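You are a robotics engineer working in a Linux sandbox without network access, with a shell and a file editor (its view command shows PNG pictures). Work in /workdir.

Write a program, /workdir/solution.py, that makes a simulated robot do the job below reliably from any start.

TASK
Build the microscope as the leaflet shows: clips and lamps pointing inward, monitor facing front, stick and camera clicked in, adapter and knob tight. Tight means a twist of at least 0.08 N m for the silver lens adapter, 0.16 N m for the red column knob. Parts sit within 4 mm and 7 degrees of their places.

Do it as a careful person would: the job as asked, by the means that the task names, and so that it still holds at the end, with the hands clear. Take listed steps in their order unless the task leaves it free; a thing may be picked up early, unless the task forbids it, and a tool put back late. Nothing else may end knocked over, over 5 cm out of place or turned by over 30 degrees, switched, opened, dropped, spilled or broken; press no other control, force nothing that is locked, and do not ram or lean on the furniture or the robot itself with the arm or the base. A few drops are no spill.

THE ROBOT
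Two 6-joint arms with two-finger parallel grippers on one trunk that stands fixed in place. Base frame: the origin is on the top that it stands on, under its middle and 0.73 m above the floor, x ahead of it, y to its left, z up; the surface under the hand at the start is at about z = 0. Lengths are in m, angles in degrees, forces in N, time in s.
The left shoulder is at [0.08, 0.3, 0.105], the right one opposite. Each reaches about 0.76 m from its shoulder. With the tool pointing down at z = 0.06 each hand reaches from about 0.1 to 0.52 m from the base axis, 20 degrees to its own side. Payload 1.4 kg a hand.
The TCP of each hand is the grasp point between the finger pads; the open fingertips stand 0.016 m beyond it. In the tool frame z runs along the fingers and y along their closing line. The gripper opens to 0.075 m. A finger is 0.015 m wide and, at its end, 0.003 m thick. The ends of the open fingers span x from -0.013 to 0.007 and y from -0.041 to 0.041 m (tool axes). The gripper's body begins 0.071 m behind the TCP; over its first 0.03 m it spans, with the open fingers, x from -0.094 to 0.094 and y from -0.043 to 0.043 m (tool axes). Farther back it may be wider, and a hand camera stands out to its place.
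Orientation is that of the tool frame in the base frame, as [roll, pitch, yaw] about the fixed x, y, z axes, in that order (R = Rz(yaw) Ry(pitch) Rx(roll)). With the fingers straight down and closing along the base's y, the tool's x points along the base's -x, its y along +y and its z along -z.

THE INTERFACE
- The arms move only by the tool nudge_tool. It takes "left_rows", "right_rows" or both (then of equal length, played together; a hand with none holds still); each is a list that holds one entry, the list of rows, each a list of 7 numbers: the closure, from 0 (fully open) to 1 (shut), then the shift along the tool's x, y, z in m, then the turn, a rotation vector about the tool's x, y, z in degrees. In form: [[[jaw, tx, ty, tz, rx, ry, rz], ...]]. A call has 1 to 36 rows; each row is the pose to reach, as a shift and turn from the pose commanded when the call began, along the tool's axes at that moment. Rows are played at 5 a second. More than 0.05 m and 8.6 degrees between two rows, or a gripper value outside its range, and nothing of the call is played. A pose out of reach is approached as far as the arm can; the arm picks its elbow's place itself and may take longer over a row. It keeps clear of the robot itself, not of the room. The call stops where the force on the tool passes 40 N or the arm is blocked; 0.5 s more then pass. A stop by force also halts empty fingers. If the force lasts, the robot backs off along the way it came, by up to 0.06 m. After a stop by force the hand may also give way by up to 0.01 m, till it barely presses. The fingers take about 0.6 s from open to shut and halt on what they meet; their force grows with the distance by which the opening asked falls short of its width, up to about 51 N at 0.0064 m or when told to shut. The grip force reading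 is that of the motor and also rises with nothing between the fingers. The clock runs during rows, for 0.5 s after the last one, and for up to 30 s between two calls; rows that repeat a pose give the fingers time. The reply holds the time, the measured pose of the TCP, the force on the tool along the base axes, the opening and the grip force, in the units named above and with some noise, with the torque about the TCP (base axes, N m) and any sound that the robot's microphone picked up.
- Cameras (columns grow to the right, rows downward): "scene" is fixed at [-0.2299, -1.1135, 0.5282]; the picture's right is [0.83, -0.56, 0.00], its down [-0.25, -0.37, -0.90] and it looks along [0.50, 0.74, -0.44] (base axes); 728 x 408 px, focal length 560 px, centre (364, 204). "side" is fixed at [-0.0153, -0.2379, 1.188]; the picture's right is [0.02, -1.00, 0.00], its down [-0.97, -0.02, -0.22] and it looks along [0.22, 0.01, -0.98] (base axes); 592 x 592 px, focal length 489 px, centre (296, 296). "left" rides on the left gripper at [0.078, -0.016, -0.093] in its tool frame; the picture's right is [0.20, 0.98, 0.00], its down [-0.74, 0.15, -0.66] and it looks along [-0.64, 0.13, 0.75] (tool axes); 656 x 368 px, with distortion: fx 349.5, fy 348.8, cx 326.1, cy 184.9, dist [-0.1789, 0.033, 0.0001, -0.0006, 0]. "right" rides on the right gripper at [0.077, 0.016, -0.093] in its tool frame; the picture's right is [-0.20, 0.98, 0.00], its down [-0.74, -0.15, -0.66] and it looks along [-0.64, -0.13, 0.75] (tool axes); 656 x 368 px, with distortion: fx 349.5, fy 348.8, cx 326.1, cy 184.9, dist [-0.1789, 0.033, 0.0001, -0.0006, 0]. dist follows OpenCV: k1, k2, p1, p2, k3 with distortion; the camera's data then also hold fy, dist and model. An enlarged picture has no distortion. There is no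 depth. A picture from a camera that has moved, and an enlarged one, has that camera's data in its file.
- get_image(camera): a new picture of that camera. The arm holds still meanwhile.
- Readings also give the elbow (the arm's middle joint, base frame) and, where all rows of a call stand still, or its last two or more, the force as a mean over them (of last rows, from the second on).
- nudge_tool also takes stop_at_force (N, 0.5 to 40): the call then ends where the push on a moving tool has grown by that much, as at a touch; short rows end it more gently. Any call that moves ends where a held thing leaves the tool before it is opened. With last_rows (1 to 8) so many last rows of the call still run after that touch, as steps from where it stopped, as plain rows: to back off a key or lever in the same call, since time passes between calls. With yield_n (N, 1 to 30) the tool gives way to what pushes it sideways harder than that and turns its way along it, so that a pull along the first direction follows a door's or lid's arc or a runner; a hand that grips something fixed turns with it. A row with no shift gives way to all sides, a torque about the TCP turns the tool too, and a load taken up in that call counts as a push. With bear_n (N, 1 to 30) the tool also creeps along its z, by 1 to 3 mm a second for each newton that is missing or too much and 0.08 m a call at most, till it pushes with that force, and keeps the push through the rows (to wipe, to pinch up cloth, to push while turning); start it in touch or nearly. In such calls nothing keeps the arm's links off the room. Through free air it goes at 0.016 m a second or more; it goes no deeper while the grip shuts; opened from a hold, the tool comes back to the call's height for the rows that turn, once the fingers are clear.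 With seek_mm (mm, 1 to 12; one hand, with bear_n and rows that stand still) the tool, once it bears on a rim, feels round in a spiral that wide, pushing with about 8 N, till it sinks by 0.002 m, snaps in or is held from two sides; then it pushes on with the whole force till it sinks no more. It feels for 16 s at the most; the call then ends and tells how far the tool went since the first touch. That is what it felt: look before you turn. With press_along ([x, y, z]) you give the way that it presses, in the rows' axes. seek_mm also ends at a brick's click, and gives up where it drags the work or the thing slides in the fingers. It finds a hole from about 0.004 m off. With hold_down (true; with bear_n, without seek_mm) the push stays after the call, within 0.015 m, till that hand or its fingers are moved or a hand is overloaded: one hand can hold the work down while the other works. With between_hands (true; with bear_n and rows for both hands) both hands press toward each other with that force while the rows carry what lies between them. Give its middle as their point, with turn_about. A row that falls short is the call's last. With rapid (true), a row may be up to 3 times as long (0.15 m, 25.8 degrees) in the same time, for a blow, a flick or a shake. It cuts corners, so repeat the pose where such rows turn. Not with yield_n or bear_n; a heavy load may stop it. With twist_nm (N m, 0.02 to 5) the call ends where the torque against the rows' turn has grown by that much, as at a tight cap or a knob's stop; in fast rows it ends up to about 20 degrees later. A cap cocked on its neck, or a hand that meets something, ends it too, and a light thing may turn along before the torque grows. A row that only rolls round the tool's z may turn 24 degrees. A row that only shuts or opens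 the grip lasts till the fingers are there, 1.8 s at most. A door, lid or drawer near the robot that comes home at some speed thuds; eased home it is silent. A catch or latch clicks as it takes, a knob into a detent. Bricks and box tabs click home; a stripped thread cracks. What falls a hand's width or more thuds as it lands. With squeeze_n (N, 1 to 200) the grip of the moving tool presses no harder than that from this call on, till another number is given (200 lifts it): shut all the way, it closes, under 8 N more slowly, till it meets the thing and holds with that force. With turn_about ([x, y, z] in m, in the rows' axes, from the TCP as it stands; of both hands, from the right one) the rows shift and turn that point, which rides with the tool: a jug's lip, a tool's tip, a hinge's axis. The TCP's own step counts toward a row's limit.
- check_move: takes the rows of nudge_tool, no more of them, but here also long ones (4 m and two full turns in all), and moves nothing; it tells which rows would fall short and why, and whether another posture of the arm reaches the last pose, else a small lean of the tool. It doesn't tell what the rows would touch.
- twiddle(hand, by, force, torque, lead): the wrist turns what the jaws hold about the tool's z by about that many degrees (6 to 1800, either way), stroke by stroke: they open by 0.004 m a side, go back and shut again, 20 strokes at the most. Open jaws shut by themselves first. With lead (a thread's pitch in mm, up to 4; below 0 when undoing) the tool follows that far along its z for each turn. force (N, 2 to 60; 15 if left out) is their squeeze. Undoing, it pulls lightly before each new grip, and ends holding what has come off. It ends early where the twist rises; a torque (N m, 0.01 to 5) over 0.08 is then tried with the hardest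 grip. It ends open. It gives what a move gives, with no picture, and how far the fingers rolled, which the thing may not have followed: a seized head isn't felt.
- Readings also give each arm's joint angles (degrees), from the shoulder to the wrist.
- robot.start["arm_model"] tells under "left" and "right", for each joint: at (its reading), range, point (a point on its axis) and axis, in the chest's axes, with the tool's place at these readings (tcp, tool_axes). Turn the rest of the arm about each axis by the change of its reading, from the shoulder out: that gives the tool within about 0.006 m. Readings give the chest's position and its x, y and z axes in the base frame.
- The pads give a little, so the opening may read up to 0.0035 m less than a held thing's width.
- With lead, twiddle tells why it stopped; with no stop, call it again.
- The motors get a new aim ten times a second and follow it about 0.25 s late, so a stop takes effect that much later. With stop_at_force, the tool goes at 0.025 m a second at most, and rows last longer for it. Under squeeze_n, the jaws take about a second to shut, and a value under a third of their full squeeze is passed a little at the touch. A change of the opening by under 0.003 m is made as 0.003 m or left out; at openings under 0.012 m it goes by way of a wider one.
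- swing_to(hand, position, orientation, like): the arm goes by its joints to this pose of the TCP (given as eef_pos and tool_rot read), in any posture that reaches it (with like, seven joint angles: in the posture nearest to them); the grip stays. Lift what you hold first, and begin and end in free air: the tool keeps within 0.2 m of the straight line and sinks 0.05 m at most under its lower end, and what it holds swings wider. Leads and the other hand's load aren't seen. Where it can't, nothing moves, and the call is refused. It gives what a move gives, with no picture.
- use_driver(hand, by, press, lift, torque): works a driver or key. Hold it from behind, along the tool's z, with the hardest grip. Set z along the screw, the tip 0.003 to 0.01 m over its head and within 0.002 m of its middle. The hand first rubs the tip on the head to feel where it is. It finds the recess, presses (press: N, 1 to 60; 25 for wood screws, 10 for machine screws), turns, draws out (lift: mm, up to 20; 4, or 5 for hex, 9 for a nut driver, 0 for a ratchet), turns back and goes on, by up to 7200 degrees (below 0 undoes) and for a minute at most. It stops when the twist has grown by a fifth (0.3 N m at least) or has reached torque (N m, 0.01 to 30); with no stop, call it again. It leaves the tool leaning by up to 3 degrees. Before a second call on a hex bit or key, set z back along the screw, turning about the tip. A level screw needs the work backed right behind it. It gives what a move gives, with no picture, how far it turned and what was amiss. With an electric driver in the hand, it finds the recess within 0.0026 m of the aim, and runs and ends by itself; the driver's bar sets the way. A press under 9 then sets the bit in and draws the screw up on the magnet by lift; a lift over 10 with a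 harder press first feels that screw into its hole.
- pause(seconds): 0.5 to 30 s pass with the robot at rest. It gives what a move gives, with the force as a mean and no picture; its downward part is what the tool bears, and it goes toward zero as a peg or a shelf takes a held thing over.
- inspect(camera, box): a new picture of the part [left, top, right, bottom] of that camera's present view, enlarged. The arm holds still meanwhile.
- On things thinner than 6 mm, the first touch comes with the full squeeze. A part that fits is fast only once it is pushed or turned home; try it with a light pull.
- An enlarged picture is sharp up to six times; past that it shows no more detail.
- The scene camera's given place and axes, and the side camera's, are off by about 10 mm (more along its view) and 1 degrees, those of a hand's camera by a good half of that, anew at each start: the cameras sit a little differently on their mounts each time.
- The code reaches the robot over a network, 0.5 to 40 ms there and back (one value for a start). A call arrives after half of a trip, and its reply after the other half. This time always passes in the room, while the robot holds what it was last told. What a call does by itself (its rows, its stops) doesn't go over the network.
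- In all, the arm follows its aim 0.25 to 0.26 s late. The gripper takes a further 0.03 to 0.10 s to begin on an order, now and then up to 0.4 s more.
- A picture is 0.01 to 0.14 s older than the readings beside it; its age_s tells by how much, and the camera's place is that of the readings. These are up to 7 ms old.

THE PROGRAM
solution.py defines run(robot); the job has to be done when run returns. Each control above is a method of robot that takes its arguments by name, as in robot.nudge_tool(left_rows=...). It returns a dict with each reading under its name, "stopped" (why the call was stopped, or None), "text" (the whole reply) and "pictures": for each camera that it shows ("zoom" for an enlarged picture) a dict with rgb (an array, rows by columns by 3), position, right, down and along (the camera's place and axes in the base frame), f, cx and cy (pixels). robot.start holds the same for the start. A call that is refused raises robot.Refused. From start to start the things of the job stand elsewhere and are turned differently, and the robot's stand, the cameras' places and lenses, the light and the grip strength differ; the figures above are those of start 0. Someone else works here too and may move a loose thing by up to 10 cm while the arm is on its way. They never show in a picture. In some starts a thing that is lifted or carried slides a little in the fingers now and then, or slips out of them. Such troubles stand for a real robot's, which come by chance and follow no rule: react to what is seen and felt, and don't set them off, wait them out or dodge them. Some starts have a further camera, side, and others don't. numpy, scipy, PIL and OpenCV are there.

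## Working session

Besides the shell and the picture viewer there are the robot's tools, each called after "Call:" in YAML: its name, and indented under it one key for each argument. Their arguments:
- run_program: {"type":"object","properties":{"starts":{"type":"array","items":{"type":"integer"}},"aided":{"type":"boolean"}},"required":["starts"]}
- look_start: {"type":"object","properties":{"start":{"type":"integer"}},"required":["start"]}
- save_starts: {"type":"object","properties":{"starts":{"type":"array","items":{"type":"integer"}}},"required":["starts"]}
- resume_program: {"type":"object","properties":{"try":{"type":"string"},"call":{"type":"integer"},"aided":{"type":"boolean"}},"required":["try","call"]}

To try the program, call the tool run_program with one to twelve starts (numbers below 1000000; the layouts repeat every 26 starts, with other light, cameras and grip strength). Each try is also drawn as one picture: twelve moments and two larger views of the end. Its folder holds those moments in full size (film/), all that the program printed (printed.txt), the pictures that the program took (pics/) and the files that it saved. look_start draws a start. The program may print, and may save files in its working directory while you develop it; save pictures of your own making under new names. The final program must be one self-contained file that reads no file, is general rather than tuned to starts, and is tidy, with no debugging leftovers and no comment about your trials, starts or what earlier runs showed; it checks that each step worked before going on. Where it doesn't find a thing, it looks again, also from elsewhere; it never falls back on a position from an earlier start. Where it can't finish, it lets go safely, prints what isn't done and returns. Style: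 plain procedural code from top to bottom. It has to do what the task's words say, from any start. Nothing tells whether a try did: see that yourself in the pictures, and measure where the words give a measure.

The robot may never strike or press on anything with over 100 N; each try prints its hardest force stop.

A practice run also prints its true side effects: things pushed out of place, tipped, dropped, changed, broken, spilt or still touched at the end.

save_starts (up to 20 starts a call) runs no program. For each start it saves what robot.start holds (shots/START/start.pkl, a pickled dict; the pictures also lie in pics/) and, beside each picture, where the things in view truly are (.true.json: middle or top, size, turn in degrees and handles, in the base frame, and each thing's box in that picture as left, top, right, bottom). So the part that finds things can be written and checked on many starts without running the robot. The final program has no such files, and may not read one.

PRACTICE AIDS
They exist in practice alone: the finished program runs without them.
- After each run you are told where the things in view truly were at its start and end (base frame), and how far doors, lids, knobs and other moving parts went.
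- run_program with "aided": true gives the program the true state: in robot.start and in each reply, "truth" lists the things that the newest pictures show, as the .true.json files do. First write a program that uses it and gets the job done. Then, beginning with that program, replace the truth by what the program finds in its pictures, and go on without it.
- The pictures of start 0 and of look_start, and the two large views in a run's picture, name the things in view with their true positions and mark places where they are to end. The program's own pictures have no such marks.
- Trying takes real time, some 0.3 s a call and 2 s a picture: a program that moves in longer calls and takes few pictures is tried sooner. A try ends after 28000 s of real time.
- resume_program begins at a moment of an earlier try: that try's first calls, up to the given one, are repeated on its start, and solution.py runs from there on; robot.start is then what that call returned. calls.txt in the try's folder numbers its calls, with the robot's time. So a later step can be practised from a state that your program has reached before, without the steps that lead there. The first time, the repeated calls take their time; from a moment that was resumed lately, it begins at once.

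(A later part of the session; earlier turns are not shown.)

```bash
cd /workdir; cat src/70_look.py
```

```text
# ---------------------------------------------------------------------------------------------------
# Looking: pictures, calibration and the search for the parts
# ---------------------------------------------------------------------------------------------------

def picture_pose(picture):
    axes = np.array([picture["right"], picture["down"], picture["along"]]).T
    return pose(picture["position"], Rotation.from_matrix(axes).as_rotvec())


def camera_pose(arm, joints):
    return tool_pose(arm, joints) @ arm.mount


def view_from(arm, joints):
    """What is known of a hand camera's picture before it is taken."""
    camera, lens = camera_pose(arm, joints), arm.lens
    balls = {either: placed_balls(either, joints if either is arm else either.joints, either.opening)
             for either in (arm, other_arm(arm))}
    own, theirs = (np.c_[apply(inv(camera), centres), radii] for centres, radii in balls.values())
    theirs = theirs[(np.abs(theirs[:, :2]) - theirs[:, 2:3] < 2 * theirs[:, 3:]).all(1)]
    return Record(arm=arm, pose=camera, f=lens["f"], centre=np.array([lens["cx"], lens["cy"]]), table=arm.table,
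                  size=np.array(lens["rgb"].shape[1::-1]), fingers=finger_shape(round(arm.opening, 1)),
                  other_arm=theirs, robot=np.vstack([own, theirs]))


def photograph(arm, points):
    """An enlarged picture from the hand's camera that takes in the points."""
    pic, (k1, k2) = view_from(arm, arm.joints), arm.lens["dist"][:2]
    C = apply(inv(pic.pose), points)
    xy = np.clip(C[:, :2] / np.maximum(C[:, 2:], 0.02), -1.2, 1.2)
    r2 = (xy ** 2).sum(1, keepdims=True)
    pixels = xy * (1 + k1 * r2 + k2 * r2 ** 2) * pic.f + pic.centre
    low, high = np.clip(pixels.min(0) - 10, 0, pic.size), np.clip(pixels.max(0) + 10, 0, pic.size)
    half = np.maximum((high - low) / 2, pic.size / 10)
    middle = np.clip((low + high) / 2, half, pic.size - half)
    box = np.r_[middle - half, middle + half].round().astype(int).tolist()
    zoom = arm.job.robot.inspect(camera=arm.hand, box=box)["pictures"]["zoom"]
    pic.soft = cv2.GaussianBlur(np.asarray(zoom["rgb"], np.float32), (0, 0), 0.7)
    pic.f, pic.centre, pic.size = zoom["f"], np.array([zoom["cx"], zoom["cy"]]) - 0.5, np.array(pic.soft.shape[1::-1])
    pic.read = joints_for(arm.stated, picture_pose(zoom) @ inv(arm.stated.mount))
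    pic.pose = camera_pose(arm, true_joints(arm, pic.read))
    return pic


@lru_cache(32)
def open_view(pic):
    """Where the picture shows something other than the robot."""
    mask = np.ones(pic.size[::-1], np.uint8)
    for centre, radius in zip(pic.robot[:, :3], pic.robot[:, 3] + 2 * MM):
        if centre[2] > 2.5 * radius and np.abs(centre[:2]).max() < 1.5 * centre[2]:
            cv2.circle(mask, project(pic, centre).astype(int).tolist(), int(radius * pic.f / centre[2]), 0, -1)
    return mask


def news_in(pic):
    """How far each pixel shows something other than the known things in their own colours."""
    solids = [(apply(inv(pic.pose) @ T, s.corners), s.colour)
              for name, T in pic.arm.job.places.items() for s in shape_of(name).solids if s.colour]
    known = np.zeros(pic.size[::-1], np.float32)
    for corners, colour in sorted(solids, key=lambda s: pic.pose[2, :3] @ s[0].mean(0)):
        if corners[:, 2].min() > 0.02:
            mask = cv2.fillConvexPoly(np.zeros(known.shape, np.uint8), cv2.convexHull(project(pic, corners).astype(np.int32)), 1)
            known = np.where(mask, colour_map(pic, colour), known) if mask.any() else known
    return np.clip(2 - 2 * known, 0, 1)


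def occluders(pic, name, T):
    """The fingers and the known things that may hide a thing at T, the latter set low to spare edges that rest on them."""
    job = pic.arm.job
    places = job.places | {part: T @ place for part, place in job.contents.get(name, {}).items()}
    if pic.arm.load:
        places[pic.arm.load.name] = pic.pose @ inv(pic.arm.mount) @ pic.arm.load.pose
    target = project(pic, apply(inv(pic.pose) @ T, shape_of(name).corners))
    things = [(pic.fingers, inv(pic.arm.mount), 0.7 * MM)]
    for other, place in places.items():
        S, seen = shape_of(other), inv(pic.pose) @ place
        pixels = project(pic, apply(seen, S.corners))
        if other != name and S.visible and (pixels.min(0) < target.max(0)).all() and (pixels.max(0) > target.min(0)).all():
            things.append((S, inv(pic.pose) @ raised(place, -2 * MM), 0.5 * MM))
    return things


def measure(pic, name, guess, cover):
    """The pose of a thing near a guess, the share of its edges met, and the information gained."""
    T, score, info = fit(pic, shape_of(name), inv(pic.pose) @ guess, cover, occluders(pic, name, guess), pic.arm.job.rng)
    return pic.pose @ T, score, info


def find_tongue(pic, name, hub):
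    """A clip's pose, turned about its hub to where the edges tell most about that turn; None if no turn stands out."""
    poses, scores, infos = map(np.array, zip(*[measure(pic, name, T, spread(0.7, (0.3, 0.3, 6))) for T in hub @ YAWS]))
    merit = scores * infos[:, 5, 5]
    best = poses[merit.argmax()]
    return best if merit.max() > 2.5 * merit[np.abs(yaw_of(inv(best) @ poses)) > 20].max() else None


def viewpoints(arm, target, near, far):
    """Safe joints from which the camera sees a point from above, clear of the fingers and of the arm."""
    low, high = (0, 0.1, 0, near, 10 * DEG, -0.3), (2 * np.pi, 58 * DEG, 2 * np.pi, far, 16 * DEG, 0.3)
    around, slant, roll, distance, up, aside = arm.job.rng.uniform(low, high, (12000, 6)).T
    camera = (pose(target, np.outer(around, UP)) @ pose(turn=np.outer(slant, (0, 1, 0)))
              @ pose(np.outer(distance, UP), np.outer(roll, UP)) @ FINGERS_DOWN @ pose(turn=np.c_[-up, aside, 0 * up]))
    joints = joints_for(arm, camera @ inv(arm.mount))
    joints = joints[joint_room(arm, joints) > 5 * DEG]
    joints = joints[swing_is_safe(joints)][:700]
    if len(joints):
        joints = joints[room_at(arm, joints) > 0.019]
        centres, radii = placed_balls(arm, joints, arm.opening)
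        sight = np.linspace(camera_pose(arm, joints)[:, :3, 3], target, 12, axis=1)[:, 2:]
        gaps = np.linalg.norm(centres[:, None, :15] - sight[:, :, None], axis=-1) - radii[:15]
        joints = joints[gaps.min((1, 2)) > 0.03]
    return joints


def clear_view(arm, names):
    """Joints from which the camera sees much of all these things, and the share of the worst seen one's edges."""
    places = arm.job.places

    def share(joints, name):
        view = view_from(arm, joints)
        points, _ = visible_edges(view, shape_of(name), inv(view.pose) @ places[name], occluders(view, name, places[name]))
        return len(points) / len(outline(shape_of(name), (inv(places[name]) @ view.pose)[:3, 3])[0])

    options = viewpoints(arm, apply(places[names[0]], shape_of(names[0]).corners).mean(0), 0.15, 0.32)[:30]
    return max(((joints, min(share(joints, name) for name in names)) for joints in options),
               key=lambda option: option[1], default=(None, 0))


def park(arm):
    if np.abs(arm.joints - PARKED[arm.hand]).max() > 5 * DEG:
        travel(arm, PARKED[arm.hand])


def make_room(arm):
    park(other_arm(arm))


def views_of(job, target, half, count):
    """Wide pictures of a square of the table, from different sides."""
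    by_reach = sorted(job.arms.values(), key=lambda a: abs(np.linalg.norm(target - SHOULDERS[a.hand]) - 0.33))
    for arm, far in zip(by_reach * 2, (0.48, 0.48, 0.7, 0.7)):
        make_room(arm)
        options = viewpoints(arm, target, 0.3, far)
        if len(options) > 5:
            break
    else:
        return []
    set_jaw(arm, 0)
    ways = camera_pose(arm, options)[:, :3, 3] - target
    ways /= np.linalg.norm(ways, axis=1, keepdims=True)
    merit, pics = ways[:, 2].copy(), []
    for _ in range(count):
        best = np.argmax(merit - 0.05 * np.abs(options - arm.joints).max(1))
        travel(arm, options[best])
        pics.append(photograph(arm, target + half * np.array([(1, 1, 0), (1, -1, 0), (-1, 1, 0), (-1, -1, 0)])))
        pics[-1].news = news_in(pics[-1])
        merit -= np.maximum(0, 0.6 - np.linalg.norm(ways - ways[best], axis=1))
    return pics


def find_mount(arm):
    """Finds how the camera really sits, from its own view of the fingers, and the table's colour in it."""
    for target in ((0.35, 0.1, 0), (0.3, 0.0, 0), (0.4, 0.2, 0)):
        target = np.array(target) * (1, np.sign(SHOULDERS[arm.hand][1]), 1)
        options = viewpoints(arm, target, 0.35, 0.55)
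        travel(arm, options[np.abs(options - arm.joints).max(1).argmin()])
        set_jaw(arm, 60)
        pic = photograph(arm, apply(camera_pose(arm, arm.joints), [(-0.8, -0.55, 1), (0.8, 0.5, 1)]))
        T, score, _ = fit(pic, pic.fingers, inv(arm.stated.mount), spread(6, 0.4), [], arm.job.rng)
        colours = np.log(pic.soft[::4, ::4].reshape(-1, 3) + 4)
        colours = colours[colours.mean(1) > np.percentile(colours.mean(1), 35)]
        green = colours @ (-0.5, 1, -0.5)
        arm.table = np.exp(np.median(colours[green > np.percentile(green, 60)], 0)) - 4
        if score > 0.55:
            arm.mount = arm.seen_mount = inv(T)
            return
    raise Trouble(f"the {arm.hand} camera does not see its fingers")


def calibrate(job):
    """Fits the joints' offsets and give, the cameras' mounts, the arms' feet and the base's place to all views of it."""
    sizes = np.r_[DEG * np.array([0.6, 0.9, 0.9, 3, 3, 3, 0, 0.06, 0.07, 0.2, 0.3, 0.2]), [0.7 * MM] * 3, [0.25 * DEG] * 3,
                  [10 * MM] * 3, 0.3 * DEG, 0.6 * DEG, 0]
    start = job.places["base"]

    def misfit(x):
        job.places["base"], out = start @ at(20 * x[0], 20 * x[1], 0, 2 * x[2]), [0.01 * x[:3], x[3:]]
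        for arm, v in zip(job.arms.values(), x[3:].reshape(2, -1) * sizes):
            arm.offsets, arm.give, arm.mount = v[:6], GIVE + v[6:12], from_vector(v[12:18]) @ arm.seen_mount
            arm.foot = arm.stated.foot @ from_vector(v[18:])
            gap = tool_pose(arm, true_joints(arm, HOME)) - tool_pose(arm.stated, HOME)
            out.append(gap[:3, 3] / (2 * MM, 2 * MM, 4 * MM))
            if arm.sightings:
                read, seen, weight = map(np.array, zip(*arm.sightings))
                error = to_vector(inv(camera_pose(arm, true_joints(arm, read)) @ seen) @ job.places["base"])
                out.append((weight @ error[..., None]).ravel())
        return np.concatenate(out)

    job.calibration = least_squares(misfit, np.r_[0, 0, 0, job.calibration[3:]], loss="soft_l1", f_scale=2, max_nfev=12).x
    misfit(job.calibration)
    for arm in job.arms.values():
        arm.joints, job.places[arm.hand + " foot"] = true_joints(arm, arm.read), arm.foot


def note_sighting(pic, T, info):
    seen = inv(pic.pose) @ T
    cover = 4 * inv(info + inv(spread(30, 10))) + spread(0.3, 0.12, inv(seen) @ inv(pic.arm.mount)) + spread(0.3, 0.05)
    pic.arm.sightings.append((pic.read, seen, np.linalg.cholesky(inv(cover)).T))
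    calibrate(pic.arm.job)


CELL, RIM = 3 * MM, 50                                            # a map's cell, and the cells of its border


def map_axes(middle, half):
    return [m + CELL * np.arange(-int(h / CELL) - RIM, int(h / CELL) + RIM) for m, h in zip(middle, half)]


@lru_cache(64)
def colour_layer(pics, middle, half, colour, level):
    """A map of how well a level plane over the table suits a colour in all pictures."""
    xs, ys = map_axes(middle, half)
    grid = np.stack(np.broadcast_arrays(xs[:, None], ys, 0.012 * level + 0.003), -1)
    total, weight = 0, np.float32(0.2)
    for pic in pics:
        pixels = project(pic, apply(inv(pic.pose), grid)).astype(np.float32)
        seen = cv2.remap(open_view(pic), pixels, None, cv2.INTER_NEAREST)
        total += seen * cv2.remap(colour_map(pic, colour) * pic.news, pixels, None, cv2.INTER_LINEAR)
        weight += seen
    return total / weight


def likely_poses(pics, name, middle, half, yaws, rest=np.eye(4)):
    """The best places on the table for a thing, by its colours in all pictures and by other colours around it."""
    xs, ys = map_axes(middle, half)
    S = shape_of(name)
    corners, inside = apply(rest, S.corners), apply(rest, S.inside)
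    angles = np.arange(24) * np.pi / 12
    ways = np.c_[np.cos(angles), np.sin(angles), 0 * angles]
    body = inside.mean(0) * (1, 1, 0)
    halo = body + ways * (((corners - body) @ ways.T).max(0) + 4 * MM)[:, None]
    probes = [(inside, S.colours, 1 / len(inside)), (halo, ["any"] * len(halo), -1 / len(halo))]
    for part, place in pics[0].arm.job.contents.get(name, {}).items():
        probes.append((apply(place, shape_of(part).inside), shape_of(part).colours, 0.15 / len(shape_of(part).inside)))
    merit = np.zeros((len(yaws), len(xs) - 2 * RIM, len(ys) - 2 * RIM), np.float32)
    for plane, yaw in zip(merit, yaws):
        for points, colours, weight in probes:
            for (x, y, z), colour in zip(apply(at(yaw=yaw), points), colours):
                i, j = np.clip([RIM + round(x / CELL), RIM + round(y / CELL)], 0, 2 * RIM)
                layer = colour_layer(tuple(pics), tuple(middle), half, colour, int(max(z, 0) / 0.012))
                plane += weight * layer[i:i + plane.shape[0], j:j + plane.shape[1]]
    found = []
    while len(found) < 40 and merit.max() > 0.15:
        k, i, j = np.unravel_index(merit.argmax(), merit.shape)
        found.append((pose((xs[i + RIM], ys[j + RIM], 0), yaws[k] * DEG * UP) @ rest, float(merit[k, i, j])))
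        alike = np.abs((np.array(yaws) - yaws[k] + 180) % 360 - 180) < 100
        merit[alike, max(0, i - 6):i + 7, max(0, j - 6):j + 7] = -1
    return found


def find_base(job):
    """Looks along the table until the base is seen, then calibrates each arm on it from many postures."""
    for x, y in ((0.3, -0.22), (0.3, 0.05), (0.3, 0.25), (0.3, -0.4), (0.3, -0.1)) * 2:
        for pic in views_of(job, np.array([x, y, 0]), 0.22, 1):
            guesses = likely_poses([pic], "base", (x, y), (0.12, 0.2), range(-20, 21, 5))[:2]
            fits = [measure(pic, "base", T, spread((8, 8, 12), (2.5, 2.5, 4))) for T, _ in guesses]
            T, score, info = max(fits, key=lambda f: f[1], default=(None, 0, None))
            if score > 0.45:
                job.places["base"] = pose(T[:3, 3] * (1, 1, 0), to_vector(T)[5] * UP)
                note_sighting(pic, T, info)
        if "base" in job.places:
            break
    else:
        raise Trouble("the base was not found")
    del job.places["anything"]
    for arm in (pic.arm, *[other for other in job.arms.values() if other is not pic.arm]):
        make_room(arm)
        set_jaw(arm, 0)
        base = job.places["surroundings"] = job.places["loose parts"] = job.places["base"]
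        options = viewpoints(arm, apply(base, [(0.01, 0, 0.04)])[0], 0.24, 0.44)
        apart = np.minimum(np.linalg.norm(options - arm.joints, axis=1), 1)
        for count in range(min(14, len(options))):
            best = np.argmax(apart - 0.25 * np.abs(options - arm.joints).max(1))
            distance = np.linalg.norm(options - options[best], axis=1)
            apart = distance if count == 0 else np.minimum(apart, distance)
            travel(arm, options[best])
            base, doubt = job.places["base"], max(0.25, 0.7 ** len(arm.sightings))
            pic = photograph(arm, apply(base, 1.1 * SHAPES["base"].corners))
            T, score, info = measure(pic, "base", base, spread(14 * doubt, 3 * doubt, inv(base) @ pic.pose))
            if score > 0.45:
                note_sighting(pic, T, info)
        if len(arm.sightings) < 6:
            raise Trouble(f"the {arm.hand} arm could not be calibrated")
    job.places["surroundings"] = job.places["loose parts"] = job.places["base"]


def centre_of(name, T):
    return apply(T, shape_of(name).inside).mean(0)


def floor_under(name, T):
    return apply(T, shape_of(name).corners)[:, 2].min()


def is_flat(name, T):
    """Whether a thing lies on the table with one of its axes upright."""
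    return np.abs(T[2, :3]).max() > 0.97 and floor_under(name, T) < 4 * MM


def has_fallen(job, name):
    T = job.places[name]
    return not (holder_round(job, name) or (T[2, 2] > 0.999 and is_flat(name, T)))


def can_rest(job, name, T):
    """Whether a thing at T keeps out of all that is known, and lies flat on the table or else touches something."""
    inside = apply(T, shape_of(name).inside)
    gap = min(distances(apply(inv(place), inside), shape_of(other).solids).min() for other, place in job.places.items()
              if other not in ("table", "loose parts", "surroundings"))
    return gap > -3 * MM and (is_flat(name, T) or gap < 12 * MM)


def tumbles(name):
    """The poses, apart from their yaw, in which a part may lie or lean on the table or on something low."""
    for axis, angle, floor in product(np.eye(3)[:2], range(0, 360, 30), (0, 0.02, 0.035)):
        turn = pose(turn=angle * DEG * axis)
        if (angle % 180 or axis[0]) and (turn[2, 2] > -0.1 or not PARTS[kind_of(name)].reversible):
            yield pose(np.r_[-centre_of(name, turn)[:2], floor - floor_under(name, turn)]) @ turn


def showing(pics, name, T):
    """The three pictures that show a thing best."""
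    shown = []
    for pic in pics:
        points = apply(inv(pic.pose) @ T, shape_of(name).corners)
        share = np.mean(in_frame(pic, points) * sample(pic, open_view(pic), points))
        shown.append(share ** 4 * pic.f / abs(points[:, 2].mean()) if share > 0.6 else 0)
    return [pics[i] for i in np.argsort(shown)[:-4:-1] if shown[i]]


def confirm(pics, name, guess, lean):
    """Fits a thing, which may lean by some degrees, in the pictures that show it best.

    Gives its mean pose and the mean share of edges met."""
    def fits_round(T, slack, turn):
        axes = inv(T) @ pose(centre_of(name, T))
        cover = spread(slack * np.array([6, 6, 1.5 + 0.5 * lean]), (0.5 + slack * lean, 0.5 + slack * lean, turn), axes)
        return [measure(pic, name, T, cover) for pic in showing(pics, name, guess)]

    T, score, _ = max(fits_round(guess, 1, 12), key=lambda f: f[1], default=(guess, 0, None))
    if score < 0.3:
        return T, score / 2
    for slack in (0.4, 0.2) if lean else (0.4,):
        fits = fits_round(T, slack, 2)
        scores = np.array([f[1] for f in fits]) + 1e-3
        T = T @ from_vector(np.average([to_vector(inv(T) @ f[0]) for f in fits], 0, scores ** 4))
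    return T, scores.mean()


def candidates(job, pics, name, middle, half, fallen):
    """Poses at which a loose thing may be, each with the share of its edges met and the merit of its colours."""
    turn = PARTS[kind_of(name)].turn
    yaws = yaw_of(YAWS) if fallen else yaw_of(job.places["base"]) + np.arange(-turn / 2, turn / 2 + (not turn), 7.5)
    guesses = [guess for rest in (tumbles(name) if fallen else [np.eye(4)])
               for guess in likely_poses(pics, name, middle, half, yaws, rest)]
    guesses = (guess for guess in sorted(guesses, key=lambda g: -g[1]) if can_rest(job, name, guess[0]))
    guesses = list(islice(guesses, 40 if fallen else 10))
    return [(*confirm(pics, name, T, 12 * fallen), merit) for T, merit in guesses if merit > guesses[0][1] - 0.25]


def spot(job, pics, name, middle, half, wanted, looks=0, fallen=False):
    """Looks for a loose thing in pictures of a part of the table, and notes its place. Tells whether it was found.

    Until a place has met the wanted share of edges in two pictures, it takes some closer looks at the likeliest ones."""
    looked = []
    while True:
        fits = candidates(job, pics, name, middle, half, fallen)
        T, score, _ = max(fits, key=lambda f: f[1] + 0.5 * f[2], default=(None, 0, 0))
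        if score > wanted and len(showing(pics, name, T)) > 1:
            break
        centres = [centre_of(name, T) for T, _, _ in sorted(fits, key=lambda f: -0.5 * f[1] - f[2])]
        centres = [centre for centre in centres if all(np.linalg.norm(centre - other) > 0.04 for other in looked)]
        if not centres or len(looked) == looks:
            return False
        looked.append(centres[0])
        pics += views_of(job, centres[0], 0.09, 2)
    if kind_of(name) == "clip":
        turned = (find_tongue(pic, name, T) for pic in showing(pics, name, T))
        T = next((place for place in turned if place is not None), T)
    job.places |= {name: T} | {part: T @ place for part, place in job.contents.get(name, {}).items()}
    return True


def survey(job):
    """Finds all loose things on the table round the base, the plain ones before the doubtful ones."""
    base, pics = job.places["base"], []
    for shift, wanted in ((0, 0.44), (0.04, 0.37), (-0.04, 0.3)):
        for y, x in ((0.34, -0.07), (0.34, 0.16), (0.15, 0.16), (0.15, -0.07), (-0.22, -0.07), (-0.22, 0.16),
                     (-0.44, 0.16), (-0.44, -0.07)):
            pics += views_of(job, apply(base, [(x + shift, y + shift, 0)])[0], 0.135, 2)
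        for looks, name in product((0, 3), LOOSE):
            if name not in job.places:
                spot(job, pics, name, base[:2, 3] + (0.04, -0.06), (0.28, 0.5), wanted + 0.04 * (not looks), looks)
        if all(name in job.places for name in LOOSE):
            del job.places["loose parts"]
            return
    raise Trouble("not found: " + ", ".join(name for name in LOOSE if name not in job.places))


def holder_round(job, name):
    """The wooden holder that a part stands in, if any."""
    return next((holder for holder, parts in job.contents.items() if name in parts), None)


def spot_at_seat(job, name, last, wanted):
    """Looks whether a part that was last over its seat has dropped onto it, and notes its place if so."""
    step = LEAFLET[len(job.done)]
    seat = job.places[step.parent] @ step.seat
    if kind_of(name) != step.kind or np.linalg.norm((last - seat)[:2, 3]) > 0.02:
        return False
    seat = min(seat @ symmetries(name), key=lambda T: np.linalg.norm(T - last))
    pics = views_of(job, centre_of(name, raised(seat, step.depth / 2)), 0.12, 3)
    fits = [confirm(pics, name, raised(seat, height), 4) for height in np.linspace(0, step.depth, 2 + int(step.depth / 0.008))]
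    T, score = max(fits, key=lambda f: f[1])
    if score > wanted:
        job.places[name] = T
    return score > wanted


def find_again(job, name):
    """Looks for a thing round its last place, and then farther afield, standing or fallen over."""
    name = holder_round(job, name) or name
    lost = {thing: job.places.pop(thing) for thing in (name, *job.contents.get(name, ()))}
    last, pics, wanted = centre_of(name, lost[name]) * (1, 1, 0), [], 0.46 - 0.02 * job.failures
    job.places["loose parts"] = job.places["base"]
    try:
        if spot_at_seat(job, name, lost[name], wanted):
            return
        for half, shifts in ((0.13, [(0, 0)]), (0.25, product((-0.1, 0.1), repeat=2))):
            for shift in shifts:
                pics += views_of(job, last + (*shift, 0), 0.15, 3)
            for looks, fallen in ((1, False), (2, name not in job.contents)):
                if pics and spot(job, pics, name, last[:2], (half, half), wanted, looks, fallen):
                    return
        raise Trouble(f"the {name} was not found again")
    finally:
        job.places = lost | job.places
        del job.places["loose parts"]


def begin(robot):
    job = Record(robot=robot, rng=np.random.default_rng(0), arms={}, calibration=np.zeros(51), done=[], missing=[],
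                 contents={holder: dict(parts) for holder, parts in CONTENTS.items()}, snaps=0, failures=0,
                 places={name: np.eye(4) for name in ("table", "mast", "anything")})
    for hand in SHOULDERS:
        lens = robot.start["pictures"][hand]
        mount = inv(read_pose(robot.start, hand)) @ picture_pose(lens)
        stated = Record(foot=pose(SHOULDERS[hand]), mount=mount)
        job.arms[hand] = Record(job=job, hand=hand, lens=lens, stated=stated, foot=stated.foot, seen_mount=mount,
                                mount=mount, offsets=np.zeros(6), give=GIVE, sightings=[], table=np.full(3, 128.0),
                                jaw=FULL_OPENING, load=None)
    take_readings(job, robot.start)
    for arm in job.arms.values():
        arm.aim, job.places[arm.hand + " foot"] = arm.read, arm.foot
    return job
```

```bash
cd /workdir; cat dev/dbg.py dev/sub.py dev/show.sh dev/calls.py dev/own2.py dev/mon1.py; ls runs | tail -30; df -h /workdir | tail -1
```

```text
"""dev helpers: logging hooks, drawing, state save/restore"""
import os; os.environ.setdefault('OPENBLAS_NUM_THREADS','1'); os.environ.setdefault('OMP_NUM_THREADS','1')
import sys,time,pickle,copy,traceback
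sys.path.insert(0,'/workdir/dev')
import micro as m
from micro import *
from mont import mont
np.set_printoptions(precision=3,suppress=True,linewidth=170)
cv2.setNumThreads(1)
def vec(T): return (to_vector(T)*[1000,1000,1000,1/DEG,1/DEG,1/DEG]).round(2)
def draw(pic,items,scale=1.0,text=''):
    im=np.clip(pic.soft[...,::-1],0,255).astype(np.uint8); g=np.log(0.5)/np.log(max(0.1,min(0.5,im.mean()/255))); im=(255*(im/255.)**g).astype(np.uint8)
    im=cv2.resize(im,None,fx=scale,fy=scale,interpolation=cv2.INTER_CUBIC)
    for S,T,others,col in items:
        P,n=visible_edges(pic,S,T,others)
        for x,y in (project(pic,apply(T,P))+0.5)*scale-0.5: cv2.circle(im,(int(x*8),int(y*8)),7,col,-1,cv2.LINE_AA,3)
    cv2.putText(im,text,(4,im.shape[0]-8),0,0.55,(255,0,255),2)
    return im
class Spy:
    def __init__(s,robot,n=0): s._r=robot; s.n=n; s.start=robot.start; s.Refused=robot.Refused; s.last=robot.start; s.truth=robot.start.get('truth'); s.spent=0; s.log=[]; s.zoom=None
    def __getattr__(s,k):
        f=getattr(s._r,k)
        def g(**kw):
            t=time.time(); r=f(**kw); s.spent+=time.time()-t; s.n+=1; s.last=r if k not in('inspect','get_image','check_move') else s.last
            if r.get('truth'): s.truth=r['truth']
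            if 'zoom' in (r.get('pictures') or {}): s.zoom=r['pictures']['zoom']
            s.log.append((s.n,k,kw,{a:b for a,b in r.items() if a not in('pictures','arm_model')}))
            extra=[l for l in r.get('text','').split('\n') if l and not l.startswith(('time_s','left_','right_','chest','left joints allow','right joints allow')) and k!='inspect']
            if (r.get('stopped') or extra) and k!='get_image': print(f'   [{s.n}]',str(r.get('stopped') or '').replace('; the commanded pose is now the measured one',''),*extra)
            return r
        return g
def save(job,name):
    r=job.robot; job.robot=None; pickle.dump((job,r.n),open(name+'.pkl','wb')); job.robot=r; print(f'[{r.n}] saved {name}')
def load(robot,path):
    job,n=pickle.load(open(path,'rb')); job.robot=Spy(robot,n); job.failures=0; vars(job).setdefault('snaps',0); take_readings(job,robot.start)
    return job
def slim(pic):
    p=Record(**{k:v for k,v in vars(pic).items() if k not in('soft','arm','fingers')}); p.hand=pic.arm.hand; p.opening=pic.arm.opening; p.contents=copy.deepcopy(pic.arm.job.contents); return p
PICS=[]; T0=time.time(); OUT=sys.stdout
def tolog(): sys.stdout=open('log.txt','w',buffering=1)
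def say(*a): print(*a); print(*a,file=OUT)
def revive(run,state='surveyed'):
    job,n=pickle.load(open(f'/workdir/runs/{run}/{state}.pkl','rb')); P={p.n:p for p in pickle.load(open(f'/workdir/runs/{run}/pics.pkl','rb'))}
    import glob
    files=sorted(glob.glob(f'/workdir/runs/{run}/pics/*_zoom.png'),key=lambda f:int(os.path.basename(f).split('_')[0]))
    calls=[n for n,k,kw,r in pickle.load(open(f'/workdir/runs/{run}/log.pkl','rb')) if k=='inspect']; files=dict(zip(calls[::-1],files[::-1]))
    def get(n):
        p=Record(**vars(P[n])); p.arm=job.arms[p.hand]; p.fingers=finger_shape(round(p.opening,1))
        p.soft=cv2.GaussianBlur(cv2.imread(files[n])[...,::-1].astype(np.float32),(0,0),0.7)
        job.places=dict(p.places); job.contents=p.contents; p.arm.load=p.load; p.arm.mount=p.mount
        return p
    return job,P,get

def hook(pictures=True):
    os.makedirs('fits',exist_ok=True)
    fit0,photo0,measure0=m.fit,m.photograph,m.measure
    def photo(arm,points):
        pic=photo0(arm,points); pic.n=arm.job.robot.n; pic.truth=arm.job.robot.truth; pic.load=copy.copy(arm.load); pic.places=dict(arm.job.places); pic.mount=arm.mount; PICS.append(slim(pic)); return pic
    def meas(pic,name,guess,cover):
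        T,score,info=measure0(pic,name,guess,cover); d=vec(inv(guess)@T)
        if not getattr(m,'QUIET',False):
            print(f'   [{pic.n}] {pic.arm.hand[0]} {name} {score:.2f} d={d.round(1)}',versus(pic.truth,name,T))
            if pictures:
                o=occluders(pic,name,T); cv2.imwrite(f'fits/{pic.n:04d}_{name.replace(" ","_")}.jpg',draw(pic,[(shape_of(name),inv(pic.pose)@T,o,(0,255,255))],1,f'{pic.n} {name} {score:.2f}'))
        return T,score,info
    m.photograph,m.measure=photo,meas
def finish(job):
    pickle.dump(PICS,open('pics.pkl','wb')); pickle.dump(job.robot.log,open('log.pkl','wb'))
    say('real s',round(time.time()-T0),'in calls',round(job.robot.spent),'cpu',round(time.process_time()),'MB',__import__('resource').getrusage(0).ru_maxrss//1024)
TRUE={'plate':('blue stage plate',0,(0,0,-5)),'clip':('stage clip',0,(-11.4,0,-7)),'long sleeve':('long column sleeve',0,(0,0,-39)),'short sleeve':('short column sleeve',0,(0,0,-23)),
 'focus arm':('focus arm',90,(49.7,0,-14)),'bracket':('grey monitor bracket',0,(-64.5,0,-11)),'lamp':('spot lamp',0,(-10.5,0,-33)),'stick':('red memory stick',90,(0,0,-13)),
 'lens':('zoom lens',0,(0,0,-46)),'adapter':('silver lens adapter',0,(0,0,-12)),'camera':('blue camera',0,(0,0,-21)),'knob':('red column knob',0,(0,0,-9)),'monitor':('small monitor',90,(0,0,-40))}
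def true_pose(truth,name,near):
    k=kind_of(name)
    if k not in TRUE or not truth: return None
    n,dy,off=TRUE[k]; c=[pose(t['centre'],(t['yaw']+dy)*DEG*UP)@at(*off) for t in truth if t['name']==n]
    return min(c,key=lambda T:np.linalg.norm(T[:3,3]-near[:3,3]),default=None)
def versus(truth,name,T):
    W=true_pose(truth,name,T)
    if W is None: return ''
    k=kind_of(name); sym=PARTS[k].turn; d=vec(pose(T[:3,3]-W[:3,3])@pose(turn=to_vector(T@inv(W))[3:]))
    yaw=(np.degrees(np.arctan2(T[1,0],T[0,0])-np.arctan2(W[1,0],W[0,0]))+sym/2)%sym-sym/2 if sym else 0
    return f'err={d[:3].round(1)} tilt={np.degrees(T[:2,2]).round(1)} yaw={yaw:.1f}'
def all_truth(P):
    out={}
    for p in P:
        for t in p.truth or []: out[(t['name'],round(t['centre'][0],2),round(t['centre'][1],2))]=t
    return list(out.values())
def state(arm,tag=''):
    r=arm.job.robot.last; h=arm.hand
    print(f'   [{arm.job.robot.n}] {tag} {h[0]} tool',vec(tool(arm))[:3],'q',(arm.joints/DEG).round(0),'F',r[h+'_contact_force'],'M',r[h+'_wrist_torque'],'open',round(arm.opening,1),'t',r['time_s'])
def snap(job,tag,cam='scene',box=None):
    r=job.robot.inspect(camera=cam,box=box)['pictures']['zoom'] if box else job.robot.get_image(camera=cam)['pictures'][cam]
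    cv2.imwrite(f'fits/{job.robot.n:04d}_{tag}.jpg',np.asarray(r['rgb'])[...,::-1])
def trace(*names):
    for n in names:
        def wrap(f,n=n):
            def g(*a,**k):
                t=time.time(); r=f(*a,**k); arm=next((x for x in a if hasattr(x,'hand')),None)
                if arm: state(arm,n)
                return r
            return g
        setattr(m,n,wrap(getattr(m,n)))
def words(p):
    tilt=lambda g:np.degrees(np.arctan2(g[2,0],-g[2,2]))
    return f'{p.cost:.2f} {p.arm.hand[0]}{-tilt(p.grip):+.0f}'+(f'~{p.skew}' if any(p.skew) else '')+('' if not p.move else f'>{p.move.taker.hand[0]}{-tilt(p.move.grip):+.0f}' if p.move.taker else '_')
def rel(arm,goal): return vec(pose(-goal[:3,3])@tool(arm)@arm.load.pose@inv(pose(turn=to_vector(goal)[3:]))).round(1)
def trace_in():
    def after(name,f):
        f0=getattr(m,name)
        def g(*a,**k): r=f0(*a,**k); f(r,*a,**k); return r
        setattr(m,name,g)
    def before(name,f):
        f0=getattr(m,name)
        def g(*a,**k): f(*a,**k); return f0(*a,**k)
        setattr(m,name,g)
    N=lambda arm:f'   [{arm.job.robot.n}]'; F=lambda arm:arm.job.robot.last[arm.hand+'_contact_force']
    after('wipe',lambda r,arm,goal,*a:print(N(arm),'wiped',rel(arm,goal),F(arm),'q',(arm.joints/DEG).round(0)))
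    after('move_to_height',lambda r,arm,goal,h:print(N(arm),f'to {h/MM:.1f}',rel(arm,goal),F(arm)))
    after('engage',lambda r,arm,step,goal,l:print(N(arm),'engage',r,rel(arm,raised(goal,step.depth))))
    after('slide_home',lambda r,arm,step,goal:print(N(arm),'slide_home',r,rel(arm,goal)))
    after('screw',lambda r,arm,step,goal:print(N(arm),'screw',r,rel(arm,goal)))
    after('stroke_range',lambda r,arm,j:print(N(arm),'stroke',r))
    after('click_in',lambda r,arm,s:print(N(arm),'click_in',r))
    after('press',lambda r,arm,f:f>6 and state(arm,f'press {f}'))
    after('twist_of',lambda r,reply,arm,axis:print(N(arm),f'twist {r:.3f}',rel(arm,axis),reply[arm.hand+'_contact_force']))
    after('close_on',lambda r,arm,*a:state(arm,'close_on'))
    after('see_load',lambda r,arm:print(N(arm),'load',r,vec(pose(-PAD)@arm.load.pose@arm.load.grip@pose(PAD)).round(1)))
    after('gap_to_seat',lambda r,arm,name,step,seat:print(N(arm),'GAP',name,r and round(r,2),versus(arm.job.robot.truth,name,arm.job.places[name])))
    after('see_on_parent',lambda r,arm,name,parent,*d:print(N(arm),'on parent',name,None if r is None else vec(inv(inv(arm.job.places[parent])@arm.job.places[name])@r).round(1)))
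    after('clear_view',lambda r,arm,names:print(N(arm),'clear_view',arm.hand,names,round(r[1],2)))
    after('clip_turn',lambda r,job,name,goal:print(f'   [{job.robot.n}] CLIP',name,r and round(r,1),'true',versus(job.robot.truth,name,goal)))
    after('turn_clip',lambda r,job,name,goal:say(f'[{job.robot.n}] turned',name))
    before('find_tongue',lambda *a:Q.append(getattr(m,'QUIET',False)) or setattr(m,'QUIET',True))
    after('find_tongue',lambda r,pic,name,hub:setattr(m,'QUIET',Q.pop()) or print(f'   [{pic.n}] tongue',None if r is None else (round(float(yaw_of(inv(hub)@r)),1),versus(pic.truth,name,r))))
    before('carry_out',lambda p:print(N(p.arm),'PLAN',p.name,words(p)))
    before('insert',lambda arm,step,seat:save(arm.job,f'held{len(arm.job.done)}'))
    before('find_again',lambda job,name:setattr(m,'QUIET',True))
    def found(r,job,name): m.QUIET=False; say(f'[{job.robot.n}] found again',name,vec(job.places[name]).round(0),versus(job.robot.truth,name,job.places[name]))
    after('find_again',found)
    def begun(job,step):
        m.QUIET=False; print('=====',step.kind,job.robot.last['time_s'],round(time.time()-T0)); save(job,f'before{len(job.done)}'); pickle.dump(PICS,open('pics.pkl','wb'))
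    before('persist',begun)
    before('survey',lambda job:(say('base',vec(job.places['base'])),setattr(m,'QUIET',True)))
    def surveyed(r,job):
        truth=all_truth(PICS)
        for n,T in job.places.items(): print(n,vec(T),versus(truth,n,T))
        save(job,'surveyed')
    after('survey',surveyed)
    after('begin',lambda job,robot:JOB.append(job))
    def told(text):
        job=JOB[-1]; say(f'[{job.robot.n}] >>',text)
        e=sys.exc_info()[1]
        if e:
            print(''.join(traceback.format_tb(e.__traceback__)[-5:])); m.QUIET=False
            for a in job.arms.values(): state(a,a.load.name if a.load else '-')
            save(job,f'trouble{job.robot.n}')
            if job.robot.truth is not None and len(job.done)<15:
                snap(job,'trouble'); print(brief(job.robot.truth,LEAFLET[len(job.done)].kind.split()[-1]))
    m.print=told
JOB=[]; Q=[]
def brief(truth,*names): return ' | '.join(f"{t['name'].split()[-1]} {np.array(t['centre'])*1000} yaw {t['yaw']} tilt {t['tilt']}" for n in names for t in truth if n in t['name'])
def full(robot,path=None):
    """whole job, or the rest of it from a saved state"""
    hook(); tolog(); trace_in()
    try:
        if path:
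            job=load(robot,path); JOB.append(job)
            try:
                for st in LEAFLET[len(job.done):]:
                    m.persist(job,st)
                    if st in CLIP_CHECKS: m.straighten_clips(job,CLIP_CHECKS[st])
                m.print('built')
            except (Trouble,robot.Refused) as t: m.print(f'stopped {t}')
            m.withdraw(job)
        else: m.run(Spy(robot))
    except Exception: say(traceback.format_exc()[-1500:])
    finish(JOB[-1])
def level_views(job,name,z,count=2,near=0.13,far=0.22,lo=62,hi=88):
    arm=job.arms['right']; target=job.places[name][:3,3]*(1,1,0)+z*MM*UP; set_jaw(arm,75); last=None
    around,slant,roll,distance,up,aside=job.rng.uniform((0,lo*DEG,0,near,8*DEG,-0.3),(2*np.pi,hi*DEG,2*np.pi,far,16*DEG,0.3),(40000,6)).T
    cam=(pose(target,np.outer(around,UP))@pose(turn=np.outer(slant,(0,1,0)))@pose(np.outer(distance,UP),np.outer(roll,UP))@FINGERS_DOWN@pose(turn=np.c_[-up,aside,0*up]))
    q=joints_for(arm,cam@inv(arm.mount)); q=q[joint_room(arm,q)>4*DEG]; q=q[swing_is_safe(q)][:2500]; q=q[room_at(arm,q)>0.012]
    if len(q)==0: return say('no view',name)
    eye=camera_pose(arm,q)[:,:3,3]; way=(eye-target)/np.linalg.norm(eye-target,axis=1)[:,None]; merit=-way[:,2]
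    for i in range(len(q)):
        line=np.linspace(eye[i],target,25)
        for o,T in job.places.items():
            if o not in(name,'holder','stand','monitor' if name=='stand' else '') and distances(apply(inv(T),line),shape_of(o).solids).min()<0.015: merit[i]-=1
    for k in range(count):
        b=merit.argmax(); travel(arm,q[b]); pic=m.photograph(arm,apply(job.places[name],1.15*shape_of(name).corners)); PICS[-1].what=name; merit-=np.maximum(0,1-np.linalg.norm(way-way[b],axis=1))
def tru(job,*names):
    job.robot.get_image(camera='scene')
    return ' | '.join(f"{t['name'].split()[-1]} {np.array(t['centre'])*1000} yaw {t['yaw']} tilt {t['tilt']}" for n in names for t in job.robot.truth if n in t['name'])

def sub(p,*pairs):
    p='/workdir/'+p; s=open(p).read()
    for a,b in pairs:
        assert a in s,(p,a); s=s.replace(a,b)
    open(p,'w').write(s)
def between(p,a,b,new):
    """replace text from marker a up to (not including) marker b"""
    p='/workdir/'+p; s=open(p).read(); i=s.index(a); j=s.index(b,i+1) if b else len(s)
    open(p,'w').write(s[:i]+new+s[j:])
#!/bin/bash
awk -v a=$2 -v b=$3 'match($0,/\[[0-9]+\]/){n=substr($0,RSTART+1,RLENGTH-2)+0} n>=a&&n<=b' /workdir/runs/$1/log.txt | sed 's/^ *//' | tr -s ' ' | cut -c1-170
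"""calls.py run lo hi keys...: raw calls with truth"""
import pickle,sys,numpy as np
run=sys.argv[1]; lo,hi=int(sys.argv[2]),int(sys.argv[3]); L=pickle.load(open(f'/workdir/runs/{run}/log.pkl','rb'))
for n,k,kw,r in L:
    if lo<=n<=hi:
        h='left' if 'left_rows' in kw or kw.get('camera')=='left' else 'right'
        if k=='nudge_tool':
            rows=np.array(kw[h+'_rows'][0]); print(n,h[0],len(rows),'rows last',(rows[-1]*[1,1000,1000,1000,1,1,1]).round(1),'pos',(np.array(r[h+'_eef_pos'])*1000).round(1),r[h+'_tool_rot'],'F',r[h+'_contact_force'],'op',r[h+'_opening'],r.get('stopped') or '',r.get('heard') or '','t',r['time_s'])
        else: print(n,k)
        s=' | '.join(f"{t['name'].split()[-1]} {(np.array(t['centre'])*1000).round(1)} y{t['yaw']:.0f} t{t['tilt']}" for key in sys.argv[4:] for t in r.get('truth') or [] if key in t['name'])
        if s: print('      ',s)
from dbg import *
import glob
bad=[];good=[]
for f in sorted(glob.glob('/workdir/runs/0[23]*/log.pkl')):
    for n,k,kw,r in pickle.load(open(f,'rb')):
        if k!='nudge_tool': continue
        h='left' if 'left_rows' in kw else 'right'; a=Record(foot=pose(SHOULDERS[h])); q=joints_for(a,read_pose(r,h))
        if not np.isfinite(q).all(): continue
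        (bad if "would meet" in r['text'] else good).append((f.split('/')[-2],n,h,q,r[h+'_opening']*1000))
pickle.dump((bad,good),open('/workdir/tmp/own.pkl','wb'))
job,n=pickle.load(open('/workdir/runs/034_start12/surveyed.pkl','rb')); last=None
for a in job.arms.values(): a.offsets=np.zeros(6); a.give=np.zeros(6)
for run,n,h,q,o in bad:
    if last is None or np.abs(q-last).max()>2*DEG: print(run,n,h[0],(q/DEG).round(),round(o),round(1000*float(own_clearance(job.arms[h],q,o))))
    last=q
print(len(good))
from dbg import *
for run in sys.argv[1:]:
    job,n=pickle.load(open(f'/workdir/runs/{run}/before14.pkl','rb')); st=LEAFLET[14]; places={k:T for k,T in job.places.items() if k!='monitor'}
    goal=places['bracket']@st.seat; print(run,vec(goal),vec(job.places['monitor']))
    for h,arm in job.arms.items():
        g=grips_for('monitor',h); c=strain_at_goal(arm,goal[None],g.poses,g.widths,st,places)[0]
        tools=goal@g.poses; q=joints_for(arm,tools); room=joint_room(arm,q)/DEG
        qs=joints_for(arm,np.concatenate([tools[:,None]@BACK,raised(tools[:,None],0.021*np.array([.3,.6,1]))],1)); rooms=joint_room(arm,qs)/DEG
        print(' ',h,'offsets',(arm.offsets/DEG).round(1))
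        for i in np.argsort(np.where(np.isfinite(c),c+g.costs,100-room))[:4]:
            P=apply(g.poses[i],[PAD])[0]*1000
            print('    ',f'{c[i]:.2f}+{g.costs[i]:.2f}','pinch',P.round(0),'z',tools[i][:3,2].round(2),'q',(q[i]/DEG).round(0),'room',rooms[i].round(0),'clear',(1000*clearance(arm,qs[i],g.widths[i]+LOOSER,places)).round(0) if np.isfinite(qs[i]).all() else '', 'tq',gravity_torques(arm,q[i]).round(1)[1:4])
022_start0
023_start0
024_start0
025_start0
026_start0
027_start10
028_start1
028_start20
028_start4
028_start5
029_start5
030_start5
031_start1
032_start11
032_start27
032_start36
032_start44
032_start6
032_start7
032_start8
032_start9
033_start8
034_start12
034_start13
034_start14
034_start16
034_start17
034_start19
034_start37
034_start47
/dev/vda        252G  6.6G   75G   9% /
```

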